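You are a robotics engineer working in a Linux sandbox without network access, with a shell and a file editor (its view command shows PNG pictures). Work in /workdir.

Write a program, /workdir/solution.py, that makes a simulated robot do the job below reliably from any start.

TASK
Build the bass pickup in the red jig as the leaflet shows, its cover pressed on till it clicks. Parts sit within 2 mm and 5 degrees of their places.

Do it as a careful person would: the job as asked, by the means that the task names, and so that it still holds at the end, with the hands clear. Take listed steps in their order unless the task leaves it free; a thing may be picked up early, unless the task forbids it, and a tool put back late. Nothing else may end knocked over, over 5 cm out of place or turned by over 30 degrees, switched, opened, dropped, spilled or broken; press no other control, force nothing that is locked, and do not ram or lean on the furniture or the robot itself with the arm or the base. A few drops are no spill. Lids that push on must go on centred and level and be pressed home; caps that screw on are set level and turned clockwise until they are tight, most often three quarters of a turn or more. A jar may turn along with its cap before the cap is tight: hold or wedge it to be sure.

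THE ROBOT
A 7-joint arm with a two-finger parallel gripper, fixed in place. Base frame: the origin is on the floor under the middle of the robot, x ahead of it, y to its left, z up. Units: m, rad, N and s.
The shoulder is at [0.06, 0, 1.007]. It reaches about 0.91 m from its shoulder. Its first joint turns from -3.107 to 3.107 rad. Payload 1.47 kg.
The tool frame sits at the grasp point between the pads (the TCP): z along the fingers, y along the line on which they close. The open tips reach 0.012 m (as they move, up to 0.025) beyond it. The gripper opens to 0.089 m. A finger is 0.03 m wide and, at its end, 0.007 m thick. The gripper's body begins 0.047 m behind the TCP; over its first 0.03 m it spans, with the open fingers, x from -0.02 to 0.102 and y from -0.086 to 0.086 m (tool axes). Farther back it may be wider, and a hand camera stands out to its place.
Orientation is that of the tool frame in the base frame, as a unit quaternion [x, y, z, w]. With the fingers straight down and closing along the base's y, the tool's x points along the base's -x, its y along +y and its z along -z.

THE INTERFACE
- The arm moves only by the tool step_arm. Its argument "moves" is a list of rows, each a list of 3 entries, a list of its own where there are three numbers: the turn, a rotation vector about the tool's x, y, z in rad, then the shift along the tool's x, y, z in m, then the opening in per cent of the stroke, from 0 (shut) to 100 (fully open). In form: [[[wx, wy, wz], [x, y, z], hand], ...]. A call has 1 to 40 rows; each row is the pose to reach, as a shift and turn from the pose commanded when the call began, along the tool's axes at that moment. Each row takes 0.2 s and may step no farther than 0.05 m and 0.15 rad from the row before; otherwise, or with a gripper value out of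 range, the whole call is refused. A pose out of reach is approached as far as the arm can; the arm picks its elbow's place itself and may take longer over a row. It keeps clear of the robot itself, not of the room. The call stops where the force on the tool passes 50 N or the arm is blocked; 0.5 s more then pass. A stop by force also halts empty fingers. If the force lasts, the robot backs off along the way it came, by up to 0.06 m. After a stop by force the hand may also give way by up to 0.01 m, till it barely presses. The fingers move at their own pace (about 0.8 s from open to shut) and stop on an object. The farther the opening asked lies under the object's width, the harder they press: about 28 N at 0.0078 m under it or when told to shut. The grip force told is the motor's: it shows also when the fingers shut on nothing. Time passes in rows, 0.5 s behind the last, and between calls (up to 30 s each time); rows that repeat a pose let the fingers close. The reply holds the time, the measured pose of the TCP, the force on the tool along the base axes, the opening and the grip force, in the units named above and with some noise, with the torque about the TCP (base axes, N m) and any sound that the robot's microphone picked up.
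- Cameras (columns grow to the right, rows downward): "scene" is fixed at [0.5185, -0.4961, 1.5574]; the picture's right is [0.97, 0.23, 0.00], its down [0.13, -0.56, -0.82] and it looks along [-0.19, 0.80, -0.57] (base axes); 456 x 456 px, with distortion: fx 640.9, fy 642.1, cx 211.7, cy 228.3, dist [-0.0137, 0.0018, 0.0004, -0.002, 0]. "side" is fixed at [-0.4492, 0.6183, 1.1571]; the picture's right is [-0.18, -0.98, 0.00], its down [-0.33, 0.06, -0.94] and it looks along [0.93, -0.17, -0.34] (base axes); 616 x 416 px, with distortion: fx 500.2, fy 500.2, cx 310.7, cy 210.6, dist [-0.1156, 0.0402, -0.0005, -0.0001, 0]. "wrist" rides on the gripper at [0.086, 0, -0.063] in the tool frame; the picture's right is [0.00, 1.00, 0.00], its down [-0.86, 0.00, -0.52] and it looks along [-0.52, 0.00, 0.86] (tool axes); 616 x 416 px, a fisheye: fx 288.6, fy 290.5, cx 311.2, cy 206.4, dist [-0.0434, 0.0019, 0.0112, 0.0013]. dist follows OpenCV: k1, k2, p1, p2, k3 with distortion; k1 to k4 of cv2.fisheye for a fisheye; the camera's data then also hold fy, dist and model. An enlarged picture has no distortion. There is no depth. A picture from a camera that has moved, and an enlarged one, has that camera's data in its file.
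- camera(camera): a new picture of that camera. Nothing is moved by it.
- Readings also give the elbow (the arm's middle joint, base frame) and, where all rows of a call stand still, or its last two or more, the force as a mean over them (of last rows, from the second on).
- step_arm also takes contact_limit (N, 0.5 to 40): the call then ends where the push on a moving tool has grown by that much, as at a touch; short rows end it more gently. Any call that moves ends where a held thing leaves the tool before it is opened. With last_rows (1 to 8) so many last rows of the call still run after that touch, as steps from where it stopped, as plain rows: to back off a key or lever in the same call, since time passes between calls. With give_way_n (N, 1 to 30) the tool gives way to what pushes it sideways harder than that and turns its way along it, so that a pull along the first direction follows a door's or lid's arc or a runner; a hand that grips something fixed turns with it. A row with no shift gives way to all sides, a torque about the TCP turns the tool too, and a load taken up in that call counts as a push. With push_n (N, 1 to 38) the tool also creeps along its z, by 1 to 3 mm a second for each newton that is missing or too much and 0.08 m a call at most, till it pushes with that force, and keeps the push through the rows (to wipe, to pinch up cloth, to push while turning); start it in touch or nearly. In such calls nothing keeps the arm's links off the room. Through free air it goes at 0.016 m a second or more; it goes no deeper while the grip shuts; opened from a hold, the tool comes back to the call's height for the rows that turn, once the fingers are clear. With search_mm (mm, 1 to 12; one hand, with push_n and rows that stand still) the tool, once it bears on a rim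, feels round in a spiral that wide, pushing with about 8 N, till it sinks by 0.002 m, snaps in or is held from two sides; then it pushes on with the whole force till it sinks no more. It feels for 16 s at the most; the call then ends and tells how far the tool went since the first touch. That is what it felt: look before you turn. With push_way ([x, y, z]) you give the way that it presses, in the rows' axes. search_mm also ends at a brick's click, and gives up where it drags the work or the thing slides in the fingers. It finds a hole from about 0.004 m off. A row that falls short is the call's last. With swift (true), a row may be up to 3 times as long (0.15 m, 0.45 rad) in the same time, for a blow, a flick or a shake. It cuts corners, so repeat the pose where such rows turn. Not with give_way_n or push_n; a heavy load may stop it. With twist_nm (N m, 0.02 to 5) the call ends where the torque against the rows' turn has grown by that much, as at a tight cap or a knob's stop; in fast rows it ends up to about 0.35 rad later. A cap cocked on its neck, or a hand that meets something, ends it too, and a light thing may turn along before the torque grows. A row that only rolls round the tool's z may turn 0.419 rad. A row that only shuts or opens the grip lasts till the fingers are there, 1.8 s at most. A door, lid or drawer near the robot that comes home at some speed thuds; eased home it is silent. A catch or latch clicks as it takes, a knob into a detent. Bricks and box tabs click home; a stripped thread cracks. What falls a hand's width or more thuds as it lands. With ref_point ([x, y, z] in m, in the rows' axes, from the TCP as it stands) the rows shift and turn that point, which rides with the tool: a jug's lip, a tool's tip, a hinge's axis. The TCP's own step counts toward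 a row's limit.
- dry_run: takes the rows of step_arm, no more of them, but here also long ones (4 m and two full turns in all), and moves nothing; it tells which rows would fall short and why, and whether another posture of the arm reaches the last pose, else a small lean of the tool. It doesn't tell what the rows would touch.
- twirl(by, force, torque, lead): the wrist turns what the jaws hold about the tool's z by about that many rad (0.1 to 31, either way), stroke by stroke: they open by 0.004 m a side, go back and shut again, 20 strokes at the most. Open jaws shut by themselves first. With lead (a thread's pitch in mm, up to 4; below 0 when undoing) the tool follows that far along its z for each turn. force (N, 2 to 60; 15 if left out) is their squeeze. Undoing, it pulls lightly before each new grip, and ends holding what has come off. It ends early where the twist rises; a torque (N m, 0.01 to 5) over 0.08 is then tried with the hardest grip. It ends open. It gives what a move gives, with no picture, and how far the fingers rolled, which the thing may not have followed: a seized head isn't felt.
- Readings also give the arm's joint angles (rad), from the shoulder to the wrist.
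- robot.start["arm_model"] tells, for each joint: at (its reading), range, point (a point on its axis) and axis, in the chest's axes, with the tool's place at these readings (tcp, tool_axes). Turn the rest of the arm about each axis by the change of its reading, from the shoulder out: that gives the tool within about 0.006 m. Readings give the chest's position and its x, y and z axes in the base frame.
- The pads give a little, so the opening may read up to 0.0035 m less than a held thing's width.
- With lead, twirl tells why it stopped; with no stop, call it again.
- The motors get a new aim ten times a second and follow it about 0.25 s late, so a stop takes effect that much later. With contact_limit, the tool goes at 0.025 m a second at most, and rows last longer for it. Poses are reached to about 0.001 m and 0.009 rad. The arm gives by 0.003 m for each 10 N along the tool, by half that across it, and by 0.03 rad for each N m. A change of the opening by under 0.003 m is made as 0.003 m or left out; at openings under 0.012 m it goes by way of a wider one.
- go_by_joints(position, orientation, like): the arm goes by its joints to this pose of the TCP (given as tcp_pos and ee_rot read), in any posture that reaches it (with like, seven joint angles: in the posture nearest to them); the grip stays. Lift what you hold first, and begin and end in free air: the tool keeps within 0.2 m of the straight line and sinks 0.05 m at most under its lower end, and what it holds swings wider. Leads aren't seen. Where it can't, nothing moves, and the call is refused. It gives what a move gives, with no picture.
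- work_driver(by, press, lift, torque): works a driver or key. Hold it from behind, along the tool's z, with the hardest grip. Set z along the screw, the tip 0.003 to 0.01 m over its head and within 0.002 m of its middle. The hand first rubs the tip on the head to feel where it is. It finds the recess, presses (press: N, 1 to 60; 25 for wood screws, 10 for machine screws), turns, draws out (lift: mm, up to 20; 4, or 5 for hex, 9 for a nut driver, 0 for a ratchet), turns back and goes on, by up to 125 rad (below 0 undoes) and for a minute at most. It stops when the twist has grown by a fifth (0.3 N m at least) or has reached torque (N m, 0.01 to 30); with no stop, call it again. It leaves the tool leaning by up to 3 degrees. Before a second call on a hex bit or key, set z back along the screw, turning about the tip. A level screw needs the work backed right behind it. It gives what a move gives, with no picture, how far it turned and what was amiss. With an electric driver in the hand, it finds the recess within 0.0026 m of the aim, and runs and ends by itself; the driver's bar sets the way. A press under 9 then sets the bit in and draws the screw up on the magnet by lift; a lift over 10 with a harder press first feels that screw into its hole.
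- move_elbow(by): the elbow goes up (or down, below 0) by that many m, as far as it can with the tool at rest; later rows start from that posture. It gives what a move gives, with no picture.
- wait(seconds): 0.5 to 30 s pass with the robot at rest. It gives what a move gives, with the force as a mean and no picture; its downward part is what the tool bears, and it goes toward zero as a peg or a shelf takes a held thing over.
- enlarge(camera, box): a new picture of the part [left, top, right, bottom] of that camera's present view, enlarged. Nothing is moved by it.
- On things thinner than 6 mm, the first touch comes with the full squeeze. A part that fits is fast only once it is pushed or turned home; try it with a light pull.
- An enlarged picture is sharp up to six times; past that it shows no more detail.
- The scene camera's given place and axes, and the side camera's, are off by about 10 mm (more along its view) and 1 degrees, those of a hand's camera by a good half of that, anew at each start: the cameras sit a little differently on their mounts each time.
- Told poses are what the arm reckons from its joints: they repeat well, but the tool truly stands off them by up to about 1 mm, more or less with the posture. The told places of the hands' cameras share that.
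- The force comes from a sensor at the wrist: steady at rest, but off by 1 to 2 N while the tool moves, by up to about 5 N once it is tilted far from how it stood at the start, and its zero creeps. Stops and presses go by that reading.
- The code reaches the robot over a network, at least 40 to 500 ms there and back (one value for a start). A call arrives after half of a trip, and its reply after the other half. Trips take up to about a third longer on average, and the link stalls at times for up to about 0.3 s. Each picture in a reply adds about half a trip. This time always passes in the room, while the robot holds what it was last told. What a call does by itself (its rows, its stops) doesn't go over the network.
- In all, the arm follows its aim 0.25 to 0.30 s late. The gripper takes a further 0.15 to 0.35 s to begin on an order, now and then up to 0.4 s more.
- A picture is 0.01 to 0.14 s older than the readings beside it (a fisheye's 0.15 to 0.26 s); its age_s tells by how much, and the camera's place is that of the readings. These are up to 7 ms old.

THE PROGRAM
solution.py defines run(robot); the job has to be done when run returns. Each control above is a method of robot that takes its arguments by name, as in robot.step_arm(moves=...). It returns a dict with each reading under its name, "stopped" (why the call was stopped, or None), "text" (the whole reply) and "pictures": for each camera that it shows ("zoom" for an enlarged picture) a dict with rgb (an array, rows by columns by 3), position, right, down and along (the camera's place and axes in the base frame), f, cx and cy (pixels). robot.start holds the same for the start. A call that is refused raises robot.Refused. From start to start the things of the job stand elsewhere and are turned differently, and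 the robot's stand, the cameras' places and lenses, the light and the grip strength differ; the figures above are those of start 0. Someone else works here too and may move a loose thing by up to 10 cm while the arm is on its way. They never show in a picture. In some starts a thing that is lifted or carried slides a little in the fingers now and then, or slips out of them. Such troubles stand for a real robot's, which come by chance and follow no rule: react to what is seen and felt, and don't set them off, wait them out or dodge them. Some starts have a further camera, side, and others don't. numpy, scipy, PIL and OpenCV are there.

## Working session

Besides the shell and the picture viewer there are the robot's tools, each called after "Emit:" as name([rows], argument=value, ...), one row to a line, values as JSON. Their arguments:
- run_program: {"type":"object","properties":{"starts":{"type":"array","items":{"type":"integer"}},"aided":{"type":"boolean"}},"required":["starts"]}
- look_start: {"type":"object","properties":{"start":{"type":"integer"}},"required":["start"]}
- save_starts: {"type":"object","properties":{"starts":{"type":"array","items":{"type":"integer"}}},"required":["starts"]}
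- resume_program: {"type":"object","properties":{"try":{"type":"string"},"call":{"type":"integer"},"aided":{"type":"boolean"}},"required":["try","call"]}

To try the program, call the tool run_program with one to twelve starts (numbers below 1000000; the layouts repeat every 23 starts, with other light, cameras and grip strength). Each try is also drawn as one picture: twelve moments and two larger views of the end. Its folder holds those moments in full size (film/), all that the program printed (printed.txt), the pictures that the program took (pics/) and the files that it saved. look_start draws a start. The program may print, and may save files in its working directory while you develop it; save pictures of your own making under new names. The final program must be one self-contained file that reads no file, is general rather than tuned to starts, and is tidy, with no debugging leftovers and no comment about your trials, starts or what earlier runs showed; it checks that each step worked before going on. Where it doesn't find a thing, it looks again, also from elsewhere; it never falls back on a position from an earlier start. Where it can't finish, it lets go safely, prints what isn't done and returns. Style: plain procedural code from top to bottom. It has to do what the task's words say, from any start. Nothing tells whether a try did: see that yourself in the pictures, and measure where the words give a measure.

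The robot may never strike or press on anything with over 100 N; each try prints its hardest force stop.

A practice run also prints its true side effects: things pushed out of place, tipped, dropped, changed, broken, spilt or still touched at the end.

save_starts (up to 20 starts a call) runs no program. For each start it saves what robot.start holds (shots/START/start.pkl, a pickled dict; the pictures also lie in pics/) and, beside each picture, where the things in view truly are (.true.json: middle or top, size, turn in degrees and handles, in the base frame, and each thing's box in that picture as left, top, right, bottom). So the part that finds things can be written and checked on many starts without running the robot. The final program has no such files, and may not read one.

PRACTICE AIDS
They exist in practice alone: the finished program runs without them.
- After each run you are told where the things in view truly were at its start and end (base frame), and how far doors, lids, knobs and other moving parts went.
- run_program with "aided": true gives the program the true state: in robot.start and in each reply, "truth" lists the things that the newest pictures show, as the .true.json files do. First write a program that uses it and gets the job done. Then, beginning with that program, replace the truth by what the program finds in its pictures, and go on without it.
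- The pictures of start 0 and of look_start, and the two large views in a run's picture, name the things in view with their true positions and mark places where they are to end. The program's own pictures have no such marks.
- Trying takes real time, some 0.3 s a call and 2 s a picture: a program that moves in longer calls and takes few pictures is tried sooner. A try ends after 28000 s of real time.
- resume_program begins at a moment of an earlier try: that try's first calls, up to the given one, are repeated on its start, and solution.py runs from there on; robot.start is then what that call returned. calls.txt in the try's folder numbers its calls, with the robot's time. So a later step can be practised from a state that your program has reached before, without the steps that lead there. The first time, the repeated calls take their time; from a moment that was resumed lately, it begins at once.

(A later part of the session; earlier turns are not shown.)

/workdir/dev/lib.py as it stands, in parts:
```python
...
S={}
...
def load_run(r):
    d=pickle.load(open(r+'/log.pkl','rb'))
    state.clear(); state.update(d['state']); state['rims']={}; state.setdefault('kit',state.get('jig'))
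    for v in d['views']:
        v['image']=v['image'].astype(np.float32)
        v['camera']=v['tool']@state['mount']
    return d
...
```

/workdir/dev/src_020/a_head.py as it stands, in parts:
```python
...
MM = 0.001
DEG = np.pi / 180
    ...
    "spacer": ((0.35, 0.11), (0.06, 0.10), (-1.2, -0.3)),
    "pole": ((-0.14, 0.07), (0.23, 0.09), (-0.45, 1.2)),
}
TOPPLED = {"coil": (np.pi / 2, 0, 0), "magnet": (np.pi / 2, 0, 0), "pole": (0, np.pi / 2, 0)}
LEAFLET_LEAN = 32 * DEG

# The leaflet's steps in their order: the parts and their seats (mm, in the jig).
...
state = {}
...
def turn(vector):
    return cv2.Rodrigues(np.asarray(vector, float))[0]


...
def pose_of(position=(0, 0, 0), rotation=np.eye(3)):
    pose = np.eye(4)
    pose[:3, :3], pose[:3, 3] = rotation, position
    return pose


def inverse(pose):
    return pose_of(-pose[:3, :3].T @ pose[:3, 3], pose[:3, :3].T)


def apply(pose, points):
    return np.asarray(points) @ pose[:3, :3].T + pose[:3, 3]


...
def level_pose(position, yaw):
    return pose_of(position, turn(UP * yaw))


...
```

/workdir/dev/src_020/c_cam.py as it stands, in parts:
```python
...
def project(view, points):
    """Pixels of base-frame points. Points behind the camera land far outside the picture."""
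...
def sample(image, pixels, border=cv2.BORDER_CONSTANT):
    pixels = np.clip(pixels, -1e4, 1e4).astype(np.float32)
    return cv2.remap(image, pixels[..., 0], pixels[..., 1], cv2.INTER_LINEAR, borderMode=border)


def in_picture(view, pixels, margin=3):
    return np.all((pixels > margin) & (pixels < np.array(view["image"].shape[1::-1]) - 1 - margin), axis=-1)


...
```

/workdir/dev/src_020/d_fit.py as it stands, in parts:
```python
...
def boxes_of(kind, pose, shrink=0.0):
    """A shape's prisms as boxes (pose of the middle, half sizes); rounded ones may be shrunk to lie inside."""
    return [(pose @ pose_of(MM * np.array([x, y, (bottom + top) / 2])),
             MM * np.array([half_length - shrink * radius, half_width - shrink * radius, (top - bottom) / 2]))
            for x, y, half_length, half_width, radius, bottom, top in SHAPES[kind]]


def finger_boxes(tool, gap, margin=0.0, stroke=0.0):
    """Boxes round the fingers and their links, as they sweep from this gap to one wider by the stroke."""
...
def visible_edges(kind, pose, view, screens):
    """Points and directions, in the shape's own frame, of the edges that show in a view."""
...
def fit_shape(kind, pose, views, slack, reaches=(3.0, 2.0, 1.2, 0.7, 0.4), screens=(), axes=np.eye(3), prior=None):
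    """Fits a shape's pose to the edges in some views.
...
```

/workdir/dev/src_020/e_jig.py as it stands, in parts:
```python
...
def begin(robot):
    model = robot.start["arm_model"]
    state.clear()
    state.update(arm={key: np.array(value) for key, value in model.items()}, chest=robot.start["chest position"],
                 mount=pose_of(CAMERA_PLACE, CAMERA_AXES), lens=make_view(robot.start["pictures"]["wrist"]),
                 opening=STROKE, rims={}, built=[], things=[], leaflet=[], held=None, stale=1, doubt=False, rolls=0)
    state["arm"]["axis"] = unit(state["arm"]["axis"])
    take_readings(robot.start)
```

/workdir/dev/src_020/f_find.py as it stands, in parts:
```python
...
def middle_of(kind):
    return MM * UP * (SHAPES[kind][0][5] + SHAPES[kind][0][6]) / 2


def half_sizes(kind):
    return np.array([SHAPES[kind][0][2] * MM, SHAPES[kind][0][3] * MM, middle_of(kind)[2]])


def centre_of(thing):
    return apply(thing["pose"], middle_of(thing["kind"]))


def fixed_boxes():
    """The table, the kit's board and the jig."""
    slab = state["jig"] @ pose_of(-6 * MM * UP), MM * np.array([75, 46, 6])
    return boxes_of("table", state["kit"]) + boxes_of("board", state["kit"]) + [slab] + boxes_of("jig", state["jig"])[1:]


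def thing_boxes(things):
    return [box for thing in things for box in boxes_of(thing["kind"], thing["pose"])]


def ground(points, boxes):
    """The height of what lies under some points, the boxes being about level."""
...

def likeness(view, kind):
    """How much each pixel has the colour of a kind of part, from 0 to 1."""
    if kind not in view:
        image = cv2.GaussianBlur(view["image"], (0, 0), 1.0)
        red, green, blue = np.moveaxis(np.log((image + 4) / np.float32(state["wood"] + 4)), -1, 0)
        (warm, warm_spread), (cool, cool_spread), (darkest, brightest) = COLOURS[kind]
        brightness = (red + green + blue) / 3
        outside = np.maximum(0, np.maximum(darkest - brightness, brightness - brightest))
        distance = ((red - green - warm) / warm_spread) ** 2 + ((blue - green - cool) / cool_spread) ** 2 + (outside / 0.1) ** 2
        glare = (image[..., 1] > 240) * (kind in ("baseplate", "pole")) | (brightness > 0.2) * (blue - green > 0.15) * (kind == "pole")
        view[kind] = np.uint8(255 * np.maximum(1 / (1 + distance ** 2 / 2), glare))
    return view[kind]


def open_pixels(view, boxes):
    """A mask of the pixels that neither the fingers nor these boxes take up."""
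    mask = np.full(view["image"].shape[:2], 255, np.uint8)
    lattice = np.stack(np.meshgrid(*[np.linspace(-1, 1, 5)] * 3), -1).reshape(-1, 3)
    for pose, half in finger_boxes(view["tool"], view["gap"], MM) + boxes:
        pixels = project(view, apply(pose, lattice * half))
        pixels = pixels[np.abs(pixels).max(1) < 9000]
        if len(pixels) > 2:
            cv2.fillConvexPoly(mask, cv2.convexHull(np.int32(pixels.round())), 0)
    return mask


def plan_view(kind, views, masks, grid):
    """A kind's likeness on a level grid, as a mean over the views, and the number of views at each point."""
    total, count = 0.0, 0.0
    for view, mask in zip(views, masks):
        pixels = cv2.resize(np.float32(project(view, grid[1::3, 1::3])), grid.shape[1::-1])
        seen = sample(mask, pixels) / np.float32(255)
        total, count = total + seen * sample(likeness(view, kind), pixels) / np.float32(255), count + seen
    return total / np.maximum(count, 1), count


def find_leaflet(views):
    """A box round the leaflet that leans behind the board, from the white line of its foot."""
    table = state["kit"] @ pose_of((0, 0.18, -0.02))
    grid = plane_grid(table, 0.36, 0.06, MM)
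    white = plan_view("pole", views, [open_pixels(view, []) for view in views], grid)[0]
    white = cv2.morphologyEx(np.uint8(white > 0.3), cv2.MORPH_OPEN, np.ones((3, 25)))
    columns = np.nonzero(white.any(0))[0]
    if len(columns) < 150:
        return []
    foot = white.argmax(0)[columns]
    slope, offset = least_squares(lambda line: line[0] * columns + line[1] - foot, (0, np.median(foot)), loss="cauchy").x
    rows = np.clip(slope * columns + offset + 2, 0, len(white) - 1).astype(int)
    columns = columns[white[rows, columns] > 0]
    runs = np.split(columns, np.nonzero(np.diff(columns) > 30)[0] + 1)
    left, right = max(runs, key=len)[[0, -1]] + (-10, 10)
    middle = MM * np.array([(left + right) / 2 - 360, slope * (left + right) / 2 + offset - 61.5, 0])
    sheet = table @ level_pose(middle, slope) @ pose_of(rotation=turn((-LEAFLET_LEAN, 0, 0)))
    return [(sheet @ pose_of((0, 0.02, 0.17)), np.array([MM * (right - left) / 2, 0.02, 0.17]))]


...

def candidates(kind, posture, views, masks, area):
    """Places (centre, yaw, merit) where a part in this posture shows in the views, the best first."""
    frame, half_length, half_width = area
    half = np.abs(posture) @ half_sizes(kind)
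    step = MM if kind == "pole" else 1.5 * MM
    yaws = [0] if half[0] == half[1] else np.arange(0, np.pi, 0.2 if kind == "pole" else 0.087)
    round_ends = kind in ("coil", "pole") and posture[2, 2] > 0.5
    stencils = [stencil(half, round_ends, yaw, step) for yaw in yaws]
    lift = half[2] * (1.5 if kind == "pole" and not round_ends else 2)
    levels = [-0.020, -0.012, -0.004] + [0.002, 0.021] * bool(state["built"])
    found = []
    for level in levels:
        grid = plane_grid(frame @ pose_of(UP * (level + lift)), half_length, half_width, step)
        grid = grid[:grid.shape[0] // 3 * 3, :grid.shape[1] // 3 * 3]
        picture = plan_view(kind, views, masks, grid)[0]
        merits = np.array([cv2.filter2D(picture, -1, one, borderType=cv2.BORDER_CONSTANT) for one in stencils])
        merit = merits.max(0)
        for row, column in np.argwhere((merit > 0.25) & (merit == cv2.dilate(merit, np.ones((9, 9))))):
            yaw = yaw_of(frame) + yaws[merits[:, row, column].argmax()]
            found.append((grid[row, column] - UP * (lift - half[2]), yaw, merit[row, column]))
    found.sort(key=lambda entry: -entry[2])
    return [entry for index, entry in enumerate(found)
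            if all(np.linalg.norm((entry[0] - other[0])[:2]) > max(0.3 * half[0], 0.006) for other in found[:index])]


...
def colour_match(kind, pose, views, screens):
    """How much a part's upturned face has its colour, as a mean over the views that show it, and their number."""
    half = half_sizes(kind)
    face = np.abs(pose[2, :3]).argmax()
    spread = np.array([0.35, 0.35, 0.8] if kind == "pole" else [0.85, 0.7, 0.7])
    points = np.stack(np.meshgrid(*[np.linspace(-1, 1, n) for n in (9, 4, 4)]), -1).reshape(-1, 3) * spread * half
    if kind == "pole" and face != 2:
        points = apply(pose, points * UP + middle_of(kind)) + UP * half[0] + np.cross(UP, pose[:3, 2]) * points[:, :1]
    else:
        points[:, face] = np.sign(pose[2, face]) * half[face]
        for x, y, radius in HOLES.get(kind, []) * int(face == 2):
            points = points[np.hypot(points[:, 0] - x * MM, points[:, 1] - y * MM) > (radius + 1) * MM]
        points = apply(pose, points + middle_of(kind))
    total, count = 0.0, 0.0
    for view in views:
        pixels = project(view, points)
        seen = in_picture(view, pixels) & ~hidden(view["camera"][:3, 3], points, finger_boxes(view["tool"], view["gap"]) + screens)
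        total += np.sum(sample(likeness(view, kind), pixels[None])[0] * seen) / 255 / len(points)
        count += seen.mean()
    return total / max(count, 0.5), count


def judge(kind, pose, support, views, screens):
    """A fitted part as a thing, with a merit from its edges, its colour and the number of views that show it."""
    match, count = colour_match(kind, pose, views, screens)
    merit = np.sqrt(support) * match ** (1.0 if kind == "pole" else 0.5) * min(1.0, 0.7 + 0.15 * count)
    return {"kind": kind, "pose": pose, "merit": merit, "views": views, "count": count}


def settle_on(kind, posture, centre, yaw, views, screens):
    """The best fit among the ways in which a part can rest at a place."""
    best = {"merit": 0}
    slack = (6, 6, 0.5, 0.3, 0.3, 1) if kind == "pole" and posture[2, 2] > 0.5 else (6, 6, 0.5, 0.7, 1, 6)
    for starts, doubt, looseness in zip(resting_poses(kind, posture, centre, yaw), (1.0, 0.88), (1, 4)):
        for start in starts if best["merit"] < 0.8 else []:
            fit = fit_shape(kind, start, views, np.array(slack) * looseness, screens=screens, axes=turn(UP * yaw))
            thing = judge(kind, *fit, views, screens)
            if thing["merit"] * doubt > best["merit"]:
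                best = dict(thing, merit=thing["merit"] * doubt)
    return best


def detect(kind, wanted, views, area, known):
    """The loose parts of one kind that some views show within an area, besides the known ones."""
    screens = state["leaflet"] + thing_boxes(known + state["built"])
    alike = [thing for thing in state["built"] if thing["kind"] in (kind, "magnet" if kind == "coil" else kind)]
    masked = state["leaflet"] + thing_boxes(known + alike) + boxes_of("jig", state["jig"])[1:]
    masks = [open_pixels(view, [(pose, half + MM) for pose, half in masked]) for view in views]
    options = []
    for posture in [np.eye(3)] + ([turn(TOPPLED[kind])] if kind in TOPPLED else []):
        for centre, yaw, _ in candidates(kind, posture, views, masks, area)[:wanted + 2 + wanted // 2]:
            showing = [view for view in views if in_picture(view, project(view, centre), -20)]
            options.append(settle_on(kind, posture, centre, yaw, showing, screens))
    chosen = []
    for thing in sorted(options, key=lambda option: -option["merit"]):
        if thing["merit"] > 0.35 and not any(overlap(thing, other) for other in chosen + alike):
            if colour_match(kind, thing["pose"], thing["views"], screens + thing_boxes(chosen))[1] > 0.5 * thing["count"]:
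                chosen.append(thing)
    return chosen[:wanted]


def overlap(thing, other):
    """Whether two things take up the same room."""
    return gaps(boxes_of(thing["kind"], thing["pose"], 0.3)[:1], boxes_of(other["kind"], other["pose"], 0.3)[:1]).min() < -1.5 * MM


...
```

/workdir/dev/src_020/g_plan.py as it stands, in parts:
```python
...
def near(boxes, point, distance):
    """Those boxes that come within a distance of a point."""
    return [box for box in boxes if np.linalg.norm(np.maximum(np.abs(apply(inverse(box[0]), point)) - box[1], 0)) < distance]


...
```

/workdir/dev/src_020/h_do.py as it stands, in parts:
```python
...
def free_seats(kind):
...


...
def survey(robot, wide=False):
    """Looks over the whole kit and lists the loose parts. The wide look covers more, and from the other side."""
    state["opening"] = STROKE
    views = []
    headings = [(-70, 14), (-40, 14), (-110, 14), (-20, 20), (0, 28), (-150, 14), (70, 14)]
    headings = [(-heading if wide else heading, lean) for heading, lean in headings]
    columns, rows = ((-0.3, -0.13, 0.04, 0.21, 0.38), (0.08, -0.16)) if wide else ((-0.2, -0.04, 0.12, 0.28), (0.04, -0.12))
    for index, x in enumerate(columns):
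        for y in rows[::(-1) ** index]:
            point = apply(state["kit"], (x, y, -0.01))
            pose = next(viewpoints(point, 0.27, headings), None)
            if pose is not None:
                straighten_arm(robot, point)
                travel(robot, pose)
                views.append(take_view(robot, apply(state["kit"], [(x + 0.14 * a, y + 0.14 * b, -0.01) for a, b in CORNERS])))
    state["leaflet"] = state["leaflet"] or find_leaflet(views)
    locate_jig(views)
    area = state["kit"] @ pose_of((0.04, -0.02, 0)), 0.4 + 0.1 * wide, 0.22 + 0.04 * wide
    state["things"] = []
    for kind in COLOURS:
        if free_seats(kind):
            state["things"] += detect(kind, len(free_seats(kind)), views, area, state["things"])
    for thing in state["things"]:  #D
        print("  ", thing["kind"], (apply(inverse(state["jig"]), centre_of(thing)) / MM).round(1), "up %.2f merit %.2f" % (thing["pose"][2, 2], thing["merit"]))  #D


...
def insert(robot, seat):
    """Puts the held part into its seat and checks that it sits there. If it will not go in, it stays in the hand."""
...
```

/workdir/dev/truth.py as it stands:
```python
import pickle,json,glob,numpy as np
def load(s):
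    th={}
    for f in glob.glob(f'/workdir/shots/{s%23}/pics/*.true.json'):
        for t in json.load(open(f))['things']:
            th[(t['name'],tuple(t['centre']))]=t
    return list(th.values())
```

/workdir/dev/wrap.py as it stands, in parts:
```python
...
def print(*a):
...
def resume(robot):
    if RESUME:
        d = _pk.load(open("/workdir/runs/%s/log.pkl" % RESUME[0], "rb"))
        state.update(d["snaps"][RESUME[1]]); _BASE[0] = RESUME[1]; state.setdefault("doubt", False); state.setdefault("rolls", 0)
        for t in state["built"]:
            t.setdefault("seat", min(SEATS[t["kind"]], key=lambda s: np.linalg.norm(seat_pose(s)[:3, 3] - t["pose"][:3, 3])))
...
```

View /tmp/s.png

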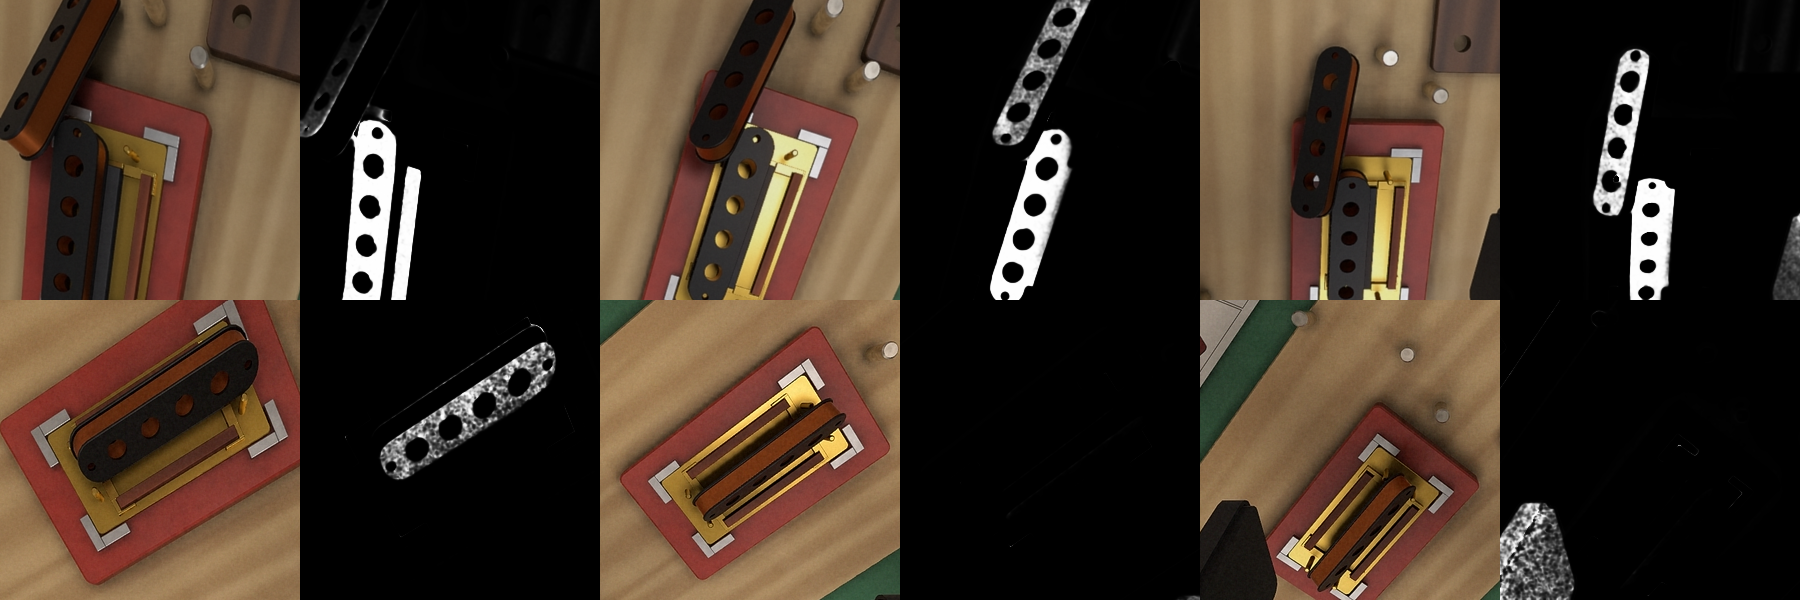

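```bash
cd /workdir && python3 - <<'E'
import sys; sys.path.insert(0,'/workdir/dev')
from lib import *
for r,idx in (('020_start137',(51,52,53)),('020_start131',(41,42,43))):
    d=load_run('runs/'+r); print(state['wood'])
    for i in idx:
        v=d['views'][i]; c=project(v,apply(state['jig'],(0.04 if '137' in r else 0,0.01,0.01))).astype(int)
        x0,y0=np.clip(c-150,0,316); im=cv2.GaussianBlur(v['image'],(0,0),1)[y0:y0+300,x0:x0+300]; L=likeness(v,'coil')[y0:y0+300,x0:x0+300]
        f=np.log((im+4)/(state['wood']+4))
        a,b,br=f[...,0]-f[...,1],f[...,2]-f[...,1],f.mean(2)
        m=cv2.erode(np.uint8((a<0.2)&(br<-0.8)&(b>-0.1)&(L<150)),np.ones((3,3)))>0
        if m.sum(): print(r,i,m.sum(),np.median(im[m],0).round(),[np.percentile(q[m],[10,50,90]).round(2).tolist() for q in (a,b,br)])
E
```

```text
[143.8477 118.5449  85.5059]
020_start137 51 4109 [38. 32. 26.] [[-0.08, -0.03, 0.08], [-0.03, 0.15, 0.21], [-1.54, -1.2, -1.11]]
020_start137 52 2143 [21. 18. 17.] [[-0.09, -0.06, 0.02], [0.11, 0.26, 0.3], [-1.7, -1.65, -1.38]]
020_start137 53 2032 [29. 26. 23.] [[-0.08, -0.07, 0.04], [0.05, 0.21, 0.24], [-1.42, -1.37, -1.19]]
[147.7783 116.8164  79.9844]
020_start131 41 2807 [22. 18. 16.] [[-0.11, -0.07, -0.03], [0.18, 0.24, 0.29], [-1.73, -1.64, -1.55]]
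020_start131 42 635 [45. 31. 25.] [[-0.09, 0.09, 0.16], [0.08, 0.16, 0.21], [-1.31, -1.14, -1.07]]
020_start131 43 5744 [26. 22. 18.] [[-0.61, -0.11, 0.01], [0.03, 0.17, 0.23], [-1.65, -1.5, -0.92]]
```

```bash
cd /workdir && python3 - <<'E'
def sub(path, old, new, n=1):
    s=open(path).read(); assert s.count(old)==n,(path,old,s.count(old)); open(path,'w').write(s.replace(old,new))
sub('src/a_head.py','''(-0.45, 1.2)),
}
TOPPLED = {"coil": (np.pi / 2, 0, 0), "magnet"''','''(-0.45, 1.2)),
    "winding": ((0.53, 0.13), (-0.52, 0.22), (-2.1, -0.5)),
}
LOOKING_ORDER = ("cover", "baseplate", "coil", "magnet", "spacer", "pole")
TOPPLED = {"magnet"''')
F='src/f_find.py'
sub(F,'''def likeness(view, kind):
    """How much each pixel has the colour of a kind of part, from 0 to 1."""
    if kind not in view:
''','''def likeness(view, kind, slack=1.0):
    """How much each pixel has the colour of a kind of part, from 0 to 255. Leaning faces need more slack."""
    if (kind, slack) not in view:
''')
sub(F,'''        view[kind] = np.uint8(255 * np.maximum(1 / (1 + distance ** 2 / 2), glare))
    return view[kind]
''','''        view[kind, slack] = np.uint8(255 * np.maximum(1 / (1 + (distance / slack ** 2) ** 2 / 2), glare))
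    return view[kind, slack]


def loose_likeness(view, kind):
    """The likeness to any side of a part that may lie in any way."""
    faces = likeness(view, kind, 1.0 if kind == "pole" else LEANING_SLACK)
    return np.maximum(faces, likeness(view, "winding")) if kind == "coil" else faces
''')
sub('src/a_head.py','LOOKING_ORDER =','LEANING_SLACK = 1.7\nLOOKING_ORDER =')
sub(F,'''def plan_view(kind, views, masks, grid):
    """A kind's likeness on a level grid, as a mean over the views, and the number of views at each point."""
    total, count = 0.0, 0.0
    for view, mask in zip(views, masks):
''','''def plan_view(views, maps, masks, grid):
    """Maps of likeness laid on a level grid, as a mean over their views."""
    total, count = 0.0, 0.0
    for view, alike, mask in zip(views, maps, masks):
''')
sub(F,'sample(likeness(view, kind), pixels) / np.float32(255), count + seen\n    return total / np.maximum(count, 1), count','sample(alike, pixels) / np.float32(255), count + seen\n    return total / np.maximum(count, 1)')
sub(F,'''plan_view("pole", views, [open_pixels(view, []) for view in views], grid)[0]''','''plan_view(views, [likeness(view, "pole") for view in views], [open_pixels(view, []) for view in views], grid)''')
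sub(F,'def candidates(kind, posture, views, masks, area):','def candidates(kind, posture, views, maps, masks, area):')
sub(F,'''[0.002, 0.021] * bool(state["built"])''','''[0.002, 0.011, 0.021] * bool(state["built"])''')
sub(F,'plan_view(kind, views, masks, grid)[0]','plan_view(views, maps, masks, grid)')
sub(F,'borderType=cv2.BORDER_CONSTANT','borderType=cv2.BORDER_REPLICATE')
sub(F,'''    total, count = 0.0, 0.0
    for view in views:
        pixels = project(view, points)
''','''    colour = "winding" if kind == "coil" and face != 2 else kind
    slack = LEANING_SLACK if abs(pose[2, face]) < 0.97 and kind != "pole" else 1.0
    total, count = 0.0, 0.0
    for view in views:
        pixels = project(view, points)
''')
sub(F,'sample(likeness(view, kind), pixels[None])','sample(likeness(view, colour, slack), pixels[None])')
s=open(F).read()
a=s.index('def detect('); b=s.index('def overlap(')
s=s[:a]+'''def tumble(kind, centre, yaw, views, maps, screens):
    """The best fit of a part that may lean in any way. Poses are drawn till they fill its colour in all views, then fitted."""
    posture = turn(TOPPLED[kind]) if kind == "pole" else np.eye(3)
    half = np.abs(posture) @ half_sizes(kind)
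    body = 0.85 * half * np.stack(np.meshgrid(*[np.linspace(-1, 1, n) for n in (7, 3, 2)]), -1).reshape(-1, 3)
    below = near(fixed_boxes() + thing_boxes(state["built"]), centre, half[0] + 0.02)
    random = np.random.default_rng(0)
    best = {"merit": 0}
    for roll in DEG * np.array(ROLLS[kind]):
        mean, spread = np.r_[centre, roll, 0, yaw], np.array([0.01, 0.01, 0.01, 0.15, 0.6 if kind == "pole" else 0.25, 0.2])
        for _ in range(7):
            draws = mean + spread * random.standard_normal((400, 6))
            points = draws[:, None, :3] + body @ Rotation.from_euler("xyz", draws[:, 3:]).inv().as_matrix()
            filled = np.mean([sample(alike, project(view, points)) for view, alike in zip(views, maps)], axis=(0, 2))
            sunk = np.mean(points[..., 2] < ground(points, below), axis=1)
            draws = draws[np.argsort(sunk - filled)[:40]]
            mean, spread = draws.mean(0), 1.2 * draws.std(0)
        rotation = Rotation.from_euler("xyz", mean[3:]).as_matrix() @ posture
        start = pose_of(mean[:3] - rotation @ middle_of(kind), rotation)
        fit = fit_shape(kind, start, views, (6, 6, 6, 15, 15, 15), (4, 3, 2, 2, 1.2, 0.7, 0.4), screens)
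        best = max(best, judge(kind, *fit, views, screens), key=lambda thing: thing["merit"])
    return dict(best, merit=0.88 * best["merit"])


def sort_out(options, taken, screens):
    """The believable fits, the best first, less those that share their room or their pixels with a better one."""
    chosen = []
    for thing in sorted(options, key=lambda option: -option["merit"]):
        if thing["merit"] < 0.35 or any(overlap(thing, other) for other in chosen + taken):
            continue
        if thing["merit"] < 0.65 and any(np.linalg.norm(centre_of(thing) - place) < 0.015 for place in state["ghosts"]):
            continue
        if colour_match(thing["kind"], thing["pose"], thing["views"], screens + thing_boxes(chosen))[1] > 0.5 * thing["count"]:
            chosen.append(thing)
    return chosen


def detect(kind, wanted, views, area, known, thorough):
    """The loose parts of one kind that some views show within an area, besides the known ones.

    A thorough search goes on, where some are missing, to parts that have fallen and lean in any way.
    """
    screens = state["leaflet"] + thing_boxes(known + state["built"])
    taken = [thing for thing in state["built"] if thing["kind"] in (kind, "magnet" if kind == "coil" else kind)]
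    masked = state["leaflet"] + thing_boxes(known + taken) + boxes_of("jig", state["jig"])[1:]
    masks = [open_pixels(view, masked) for view in views]
    options = []
    for posture in [np.eye(3)] + ([turn(TOPPLED[kind])] if kind in TOPPLED else []):
        maps = [likeness(view, kind) for view in views]
        for centre, yaw, _ in candidates(kind, posture, views, maps, masks, area)[:wanted + 2 + wanted // 2]:
            showing = [view for view in views if in_picture(view, project(view, centre), -20)]
            options.append(settle_on(kind, posture, centre, yaw, showing, screens))
    sure = [thing for thing in sort_out(options, taken, screens) if thing["merit"] > 0.65]
    if thorough and len(sure) < wanted:
        masks = [open_pixels(view, masked + thing_boxes(sure)) for view in views]
        maps = [loose_likeness(view, kind) for view in views]
        signed = [np.float32(alike / 255 - 0.5) * (mask > 0) for alike, mask in zip(maps, masks)]
        posture = turn(TOPPLED[kind]) if kind == "pole" else np.eye(3)
        inner = area[0], min(area[1], 0.28), min(area[2], 0.16)
        for centre, yaw, _ in candidates(kind, posture, views, maps, masks, inner)[:5]:
            showing = [index for index, view in enumerate(views) if in_picture(view, project(view, centre), -20)]
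            options.append(tumble(kind, centre, yaw, [views[i] for i in showing], [signed[i] for i in showing], screens))
    return sort_out(options, taken, screens)[:wanted]


'''+s[b:]
s=s.replace('for pose, half in finger_boxes(view["tool"], view["gap"], MM) + boxes:\n        pixels = project(view, apply(pose, lattice * half))','for pose, half in finger_boxes(view["tool"], view["gap"]) + boxes:\n        pixels = project(view, apply(pose, lattice * (half + MM)))')
open(F,'w').write(s)
sub('src/a_head.py','LEAFLET_LEAN =','''ROLLS = {"baseplate": (0, 25, -25), "magnet": (0, 45, -45, 90), "spacer": (0, 30, -30), "coil": (0, 30, -30, 60, -60, 90),
         "pole": (0,), "cover": (0, 30, -30)}
LEAFLET_LEAN =''')
sub('src/e_jig.py','leaflet=[], held=None','leaflet=[], ghosts=[], held=None')
E
cat > dev/redet.py <<'E'
# redet.py RUN first last kind [x y] : replays the thorough detection on views first..last and lists all options
import sys,time; sys.path.insert(0,'/workdir/dev')
from lib import *
d=pickle.load(open('/workdir/runs/%s/log.pkl'%sys.argv[1],'rb')); a,b,kind=int(sys.argv[2]),int(sys.argv[3]),sys.argv[4]
state.clear(); state.update(d['state']); views=[dict(v,image=v['image'].astype(np.float32)) for v in d['views'][a:b+1]]
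state['built']=views[0]['built']; state['rims']={}; state['ghosts']=[]
if views[0]['built']: state['jig']=views[0]['built'][0]['pose']
known=[t for t in d['views'][min(b+1,len(d['views'])-1)]['things'] if LOOKING_ORDER.index(t['kind'])<LOOKING_ORDER.index(kind)]
area=state["kit"] @ pose_of((0.04, -0.02, 0)), 0.4, 0.22
wanted=len(free_seats(kind))
if len(sys.argv)>5:
    known=views[0]['things']; r=half_sizes(kind).max()+0.05; wanted=1
    area=level_pose(apply(state['jig'],(float(sys.argv[5])*MM,float(sys.argv[6])*MM,0)),0),r,r
J=lambda p:(apply(inverse(state['jig']),p)/MM).round(0)
def wrapf(name):
    f=S[name]
    def g(kind,*a):
        t=f(kind,*a); c=a[1] if name=='settle_on' else a[0]
        print(name,J(c),'merit %.2f'%t['merit'],*((J(centre_of(t)),t['pose'][2,:3].round(2),np.round(colour_match(kind,t['pose'],t['views'],a[-1]),2)) if t['merit'] else ()))
        return t
    S[name]=g
wrapf('settle_on'); wrapf('tumble')
t0=time.time(); found=detect(kind,wanted,views,area,known,True)
for t in found: print('=>',J(centre_of(t)),t['pose'][2,:3].round(2),'%.2f'%t['merit'])
print('%.0f s'%(time.time()-t0))
ims=[]
for t in found[-1:]:
  for v in t['views'][:4]:
    im=np.uint8(v['image']).copy(); p,_=visible_edges(kind,t['pose'],v,())
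    for q in project(v,apply(t['pose'],p)): cv2.circle(im,tuple(np.int32(q.round()).tolist()),1,(0,255,255),-1)
    x0,y0=np.clip(project(v,centre_of(t)).astype(int)-170,0,276); ims.append(im[y0:y0+340,x0:x0+340])
if ims: cv2.imwrite('/tmp/s.png',np.hstack(ims)[...,::-1])
E
python3 dev/redet.py 020_start137 49 56 coil; cp /tmp/s.png /tmp/s1.png; python3 dev/redet.py 020_start131 39 46 coil; python3 -c "
import cv2,numpy as np
a,b=cv2.imread('/tmp/s1.png'),cv2.imread('/tmp/s.png'); w=max(a.shape[1],b.shape[1])
cv2.imwrite('/tmp/s.png',np.vstack([np.pad(x,((0,0),(0,w-x.shape[1]),(0,0))) for x in (a,b)]))"
```

```text
settle_on [-340.  137.   27.] merit 0.26 [-339.  138.   27.] [-0.03 -0.    1.  ] [0.94 0.89]
settle_on [-304.   97.   27.] merit 0.27 [-303.   96.   27.] [ 0.01 -0.    1.  ] [0.94 1.  ]
settle_on [-325.  113.  -14.] merit 0.32 [-324.  114.  -14.] [0. 0. 1.] [0.93 1.  ]
tumble [71. 28.  8.] merit 0.71 [73. 26. 13.] [0.33 0.52 0.79] [0.73 3.75]
tumble [105.  21.  -6.] merit 0.28 [74. 27. 20.] [0.33 0.79 0.52] [0.27 3.83]
=> [73. 26. 13.] [0.33 0.52 0.79] 0.71
6 s
settle_on [-354.  146.    8.] merit 0.26 [-354.  146.    8.] [-0.   -0.01  1.  ] [0.77 0.82]
settle_on [269.  71.  -6.] merit 0.91 [267.  70.  -8.] [-0.06  0.21  0.98] [0.94 2.39]
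settle_on [ 284. -240.   17.] merit 0.29 [ 283. -241.  -10.] [0.02 0.33 0.94] [0.51 1.  ]
settle_on [ 317. -238.    8.] merit 0.35 [ 317. -236.    9.] [-0.02  0.09  1.  ] [0.64 1.  ]
settle_on [ -90. -235.    8.] merit 0.38 [ -90. -235.    8.] [0.01 0.03 1.  ] [0.63 1.96]
tumble [ 6.  5. 17.] merit 0.61 [ 5.  1. 23.] [-0.01  0.91 -0.42] [0.65 3.75]
=> [267.  70.  -8.] [-0.06  0.21  0.98] 0.91
=> [ 5.  1. 23.] [-0.01  0.91 -0.42] 0.61
6 s
```

View /tmp/s.png

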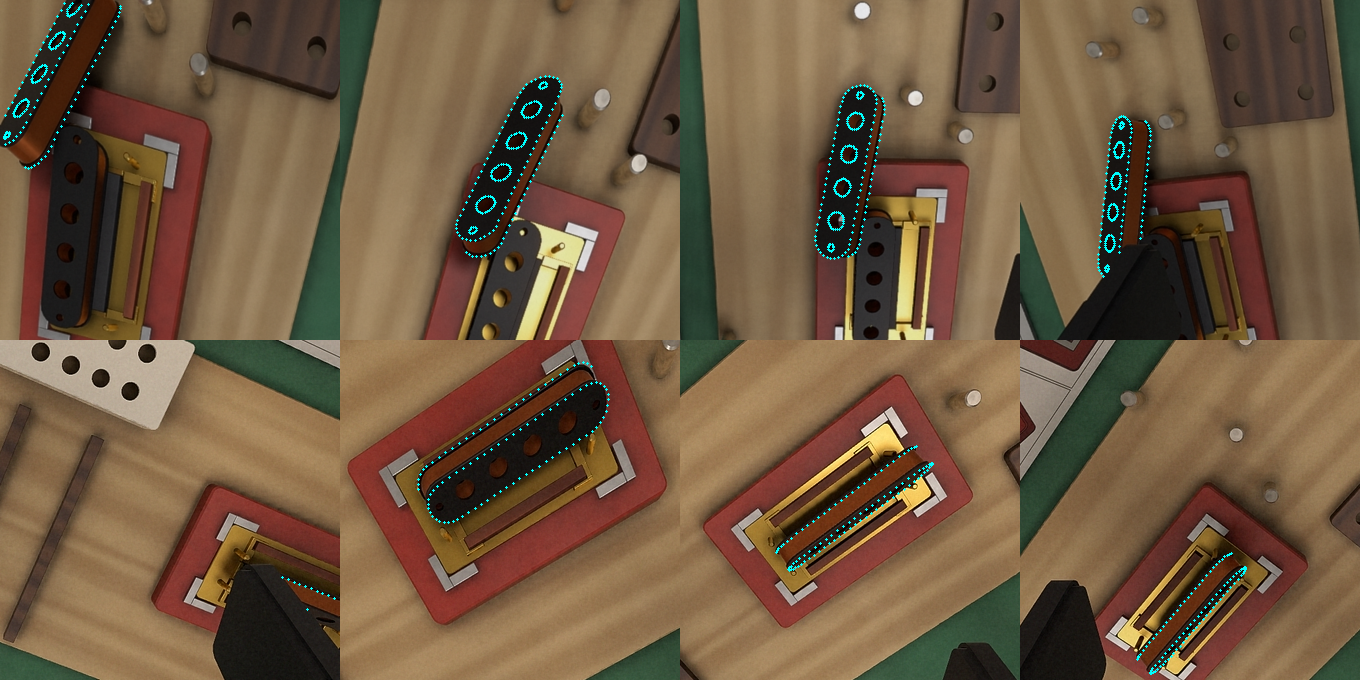

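```bash
cd /workdir; ls; wc -l src/*; cat src/a_head.py src/b_arm.py
```

```text
__pycache__
dev
pics
runs
shots
solution.py
src
start0
tools_a.py
  151 src/a_head.py
   97 src/b_arm.py
   63 src/c_cam.py
  155 src/d_fit.py
  166 src/e_jig.py
  289 src/f_find.py
  233 src/g_plan.py
  488 src/h_do.py
   12 src/z_main.py
 1654 total
"""Builds the bass pickup in the red jig: baseplate, magnet, spacers, coils, pole pieces, cover."""
import cv2
import numpy as np
from scipy.ndimage import gaussian_filter1d
from scipy.optimize import least_squares, linprog
from scipy.spatial.transform import Rotation

MM = 0.001
DEG = np.pi / 180
UP = np.array([0.0, 0.0, 1.0])
CORNERS = [(a, b) for a in (-1, 1) for b in (-1, 1)]

# The robot.
SHOULDER = np.array([0.06, 0.0, 1.007])
STROKE = 0.0889
CAMERA_PLACE = np.array([0.086, 0.0, -0.063])
CAMERA_AXES = np.array([[0.0, -0.8561, -0.5168], [1.0, 0.0, 0.0], [0.0, -0.5168, 0.8561]])
FINGERS_DOWN = np.diag([1.0, -1.0, -1.0])
USUAL_JIG_HEIGHT = 0.76

# A shape is a list of upright prisms: x, y, half length, half width, corner radius, bottom, top (mm).
BRACKETS = [prism for a, b in CORNERS for prism in (
    (a * 57.05, b * 23.45, 2.6, 9.25, 0, 0, 3), (a * 46.3, b * 30.15, 8.2, 2.55, 0, 0, 3))]
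PINS = [(a * 43.5, b * 11.5, 1.7, 1.7, 1.7, 2, 17) for a, b in CORNERS]
WALLS = [(a * 37.55, 0, 1.25, 23.8, 0, 2, 5) for a in (-1, 1)] + [prism for a, b in CORNERS for prism in (
    (a * 35.05, b * 11.45, 1.25, 4.75, 0, 2, 5), (a * 32.15, b * 23.25, 4.15, 0.55, 0, 2, 5))]
SHAPES = {
    "jig": [(0, 0, 74.9, 45.9, 5, -10, -1.3)] + BRACKETS,
    "baseplate": [(0, 0, 53.8, 26.8, 3, 0, 2)] + PINS + WALLS,
    "magnet": [(0, 0, 35.95, 6.15, 0, 0.25, 5.75)],
    "spacer": [(0, 0, 35.95, 2.8, 0, 0.2, 5.75)],
    "coil": [(0, 0, 49.2, 11, 11, 0, 12.5)],
    "pole": [(0, 0, 4.7, 4.7, 4.7, 0.8, 20.9), (0, 0, 3.9, 3.9, 3.9, 0, 21.7)],
    "cover": [(0, 0, 52.9, 26.5, 3, 0.2, 21.4)],
    "board": [(0, 0, 255, 115, 5, -20, -12), (173, -72, 68, 36, 4, -12, -5),
              (-205, -31.5, 4, 76, 0, -12, -5), (-155, -31.5, 4, 76, 0, -12, -5)],
    "table": [(0, 300, 900, 540, 0, -60, -20)],
}
POLE_ROW = (-28.5, -9.5, 9.5, 28.5)
HOLES = {
    "coil": [(x, 0, 4.85) for x in POLE_ROW] + [(x, 0, 1.85) for x in (-43.5, 43.5)],
    "cover": [(x, y, 5.1) for x in POLE_ROW for y in (-11.5, 11.5)],
}

# Colours as logarithms, relative to the board's wood: red to green and blue to green (mean, spread), brightness (range).
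COLOURS = {
    "cover": ((-0.15, 0.06), (0.24, 0.07), (-0.05, 0.65)),
    "baseplate": ((0.01, 0.14), (-0.50, 0.22), (-1.1, 1.0)),
    "coil": ((-0.17, 0.08), (0.31, 0.09), (-1.9, -0.6)),
    "magnet": ((-0.17, 0.07), (0.33, 0.08), (-1.15, -0.55)),
    "spacer": ((0.35, 0.11), (0.06, 0.10), (-1.2, -0.3)),
    "pole": ((-0.14, 0.07), (0.23, 0.09), (-0.45, 1.2)),
    "winding": ((0.53, 0.13), (-0.52, 0.22), (-2.1, -0.5)),
}
LEANING_SLACK = 1.7
LOOKING_ORDER = ("cover", "baseplate", "coil", "magnet", "spacer", "pole")
TOPPLED = {"magnet": (np.pi / 2, 0, 0), "pole": (0, np.pi / 2, 0)}
ROLLS = {"baseplate": (0, 25, -25), "magnet": (0, 45, -45, 90), "spacer": (0, 30, -30), "coil": (0, 30, -30, 60, -60, 90),
         "pole": (0,), "cover": (0, 30, -30)}
LEAFLET_LEAN = 32 * DEG

# The leaflet's steps in their order: the parts and their seats (mm, in the jig).
SEATS = {
    "baseplate": [(0, 0, 0)],
    "magnet": [(0, 0, 2)],
    "spacer": [(0, y, 2) for y in (19.5, -19.5)],
    "coil": [(0, y, 8) for y in (11.5, -11.5)],
    "pole": [(x, y, 2) for y in (11.5, -11.5) for x in POLE_ROW],
    "cover": [(0, 0, 2)],
}
# In mm: how deep the pads should and must take a part, how far over its seat its guides begin, and it may be let go.
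BITES = {"baseplate": (3.2, 1.3), "magnet": (4.8, 2.5), "spacer": (4.3, 2.5), "coil": (7, 3), "pole": (8, 5), "cover": (13, 3)}
GUIDES = {"baseplate": 3, "magnet": 3, "spacer": 3, "coil": 12.5, "pole": 18.5, "cover": 22}
DROPS = {"baseplate": 1.6, "magnet": 1, "spacer": 1, "coil": 5.5, "pole": 10, "cover": 0}
STEEP = 62 * DEG
RELEASE = 4 * MM
FLUSH = 1.2 * MM
UNCLICKED = 3.5 * MM
SPACER_WIDTH = 5.8 * MM

state = {}


class Trouble(Exception):
    """A step that cannot be finished."""


class Mishap(Exception):
    """A move that went wrong, but can be tried again after a new look round."""


# ---------------------------------------------------------------- poses

def turn(vector):
    return cv2.Rodrigues(np.asarray(vector, float))[0]


def turn_vector(rotation):
    return Rotation.from_matrix(rotation).as_rotvec()


def pose_of(position=(0, 0, 0), rotation=np.eye(3)):
    pose = np.eye(4)
    pose[:3, :3], pose[:3, 3] = rotation, position
    return pose


def inverse(pose):
    return pose_of(-pose[:3, :3].T @ pose[:3, 3], pose[:3, :3].T)


def apply(pose, points):
    return np.asarray(points) @ pose[:3, :3].T + pose[:3, 3]


def shifted(pose, shift):
    return pose_of(pose[:3, 3] + shift, pose[:3, :3])


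def level_pose(position, yaw):
    return pose_of(position, turn(UP * yaw))


def yaw_of(pose):
    return np.arctan2(pose[1, 0], pose[0, 0])


def wrap(angle):
    return (angle + np.pi) % (2 * np.pi) - np.pi


def azimuth(point):
    return np.arctan2(point[1] - SHOULDER[1], point[0] - SHOULDER[0])


def unit(vector):
    return vector / np.maximum(np.linalg.norm(vector, axis=-1, keepdims=True), 1e-12)


def tool_angles(pose):
    """The tool's heading, counted from straight away from the robot, and its lean as a turn vector."""
    axis = np.cross(-UP, pose[:3, 2])
    lean = unit(axis) * np.arctan2(np.linalg.norm(axis), -pose[2, 2])
    forward = turn(-lean) @ pose[:3, 0]
    return wrap(np.arctan2(forward[1], forward[0]) - azimuth(pose[:3, 3])), lean


def tool_pose(position, heading, lean=np.zeros(3)):
    return pose_of(position, turn(lean) @ turn(UP * (heading + azimuth(position))) @ FINGERS_DOWN)


# ---------------------------------------------------------------- the arm

def tip_reach(gap):
    """How far the fingertips stand beyond the TCP at this opening."""
    return np.sqrt(0.055 ** 2 - (0.0355 - (STROKE - gap) / 2) ** 2) - 0.030


def joint_angles(pose):
    """The elbow-up joint angles for a tool pose, or None where the arm has no comfortable reach."""
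    model = state["arm"]
    heading = tool_angles(pose)[0]
    angles = np.array([azimuth(pose[:3, 3]), 0.4, 0.0, 1.8, 0.0, 0.9, -heading])
    if abs(heading) > 172 * DEG:
        return None
    for _ in range(25):
        chain, axes, points = pose_of(state["chest"]), [], []
        for axis, point, change in zip(model["axis"], model["point"], angles - model["at"]):
            axes.append(chain[:3, :3] @ axis)
            points.append(apply(chain, point))
            rotation = turn(axis * change)
            chain = chain @ pose_of(point - rotation @ point, rotation)
        tool = chain @ pose_of(model["tcp"], model["tool_axes"].T)
        error = np.r_[pose[:3, 3] - tool[:3, 3], turn_vector(pose[:3, :3] @ tool[:3, :3].T)]
        if np.abs(error).max() < 0.001:
            inside = np.all((angles > model["range"][:, 0] + 0.12) & (angles < model["range"][:, 1] - 0.08))
            return angles if inside and angles[3] > 0.72 else None
        jacobian = np.vstack([np.cross(axes, tool[:3, 3] - points).T, np.transpose(axes)])
        jacobian[:, 2] = 0
        step = jacobian.T @ np.linalg.solve(jacobian @ jacobian.T + 1e-4 * np.eye(6), error)
        angles = angles + step / max(1.0, np.abs(step).max() / 0.4)
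    return None


def take_readings(reply, trust=1.0):
    """Notes a reply. The commanded pose is not told, so its estimate is drawn toward the measured one."""
    tool = pose_of(reply["tcp_pos"], Rotation.from_quat(reply["ee_rot"]).as_matrix())
    aim = state.get("aim", tool)
    drift = turn_vector(tool[:3, :3] @ aim[:3, :3].T)
    state["aim"] = pose_of(aim[:3, 3] + trust * (tool[:3, 3] - aim[:3, 3]), turn(trust * drift) @ aim[:3, :3])
    state.update(tool=tool, gap=reply["finger_gap"], joints=np.array(reply["joint angles"]), reply=reply)


def follow(robot, path, **options):
    """Runs a list of tool poses, one a row. True if the arm got through all of them."""
    hand = float(np.clip(100 * state["opening"] / STROKE, 0, 100))
    while path:
        back = inverse(state["aim"])
        rows = [back @ pose for pose in path[:40]]
        turned = np.cumsum([0] + [np.linalg.norm(turn_vector(a[:3, :3].T @ b[:3, :3])) for a, b in zip(rows, rows[1:])])
        count = int(np.sum(turned < 2.8))
        moves = [[turn_vector(row[:3, :3]).tolist(), row[:3, 3].tolist(), hand] for row in rows[:count]]
        reply = robot.step_arm(moves=moves, **options)
        state["aim"], path = path[count - 1], path[count:]
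        complete = not reply["stopped"] and "out of reach" not in reply["text"]
        take_readings(reply, 0.4 if complete and "push_n" not in options else 1.0)
        if not complete:
            return False
    return True


def line(start, goal, stride=0.045):
    """Rows from one pose to another. The hand turns the way round that its last joint allows."""
    (heading0, lean0), (heading1, lean1) = tool_angles(start), tool_angles(goal)
    count = max(1, int(np.ceil(np.linalg.norm(goal[:3, 3] - start[:3, 3]) / stride)))
    while True:
        path = [tool_pose(start[:3, 3] + t * (goal[:3, 3] - start[:3, 3]), heading0 + t * (heading1 - heading0),
                          lean0 + t * (lean1 - lean0)) for t in np.linspace(0, 1, count + 1)]
        steps = [np.linalg.norm(turn_vector(a[:3, :3].T @ b[:3, :3])) for a, b in zip(path, path[1:])]
        if max(steps) < 0.14:
            return path[1:]
        count += 1


def move(robot, goal, stride=0.045, rest=0, **options):
    return follow(robot, line(state["aim"], goal, stride) + [goal] * rest, **options)


def push_down(robot, force, rows=3, **options):
    """Pushes straight down with this force from where the tool stands."""
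    follow(robot, [state["aim"]] * rows, push_n=force, push_way=(state["aim"][:3, :3].T @ -UP).tolist(), **options)


def go_by_joints(robot, goal):
    """Goes to a pose in free air and ends in the elbow-up posture."""
    angles = joint_angles(goal)
    if angles is None:
        return False
    try:
        reply = robot.go_by_joints(position=goal[:3, 3].tolist(), like=angles.tolist(),
                                   orientation=Rotation.from_matrix(goal[:3, :3]).as_quat().tolist())
    except robot.Refused:
        return False
    state["aim"] = goal
    take_readings(reply, 1.0 if reply["stopped"] else 0.4)
    return not reply["stopped"]
```

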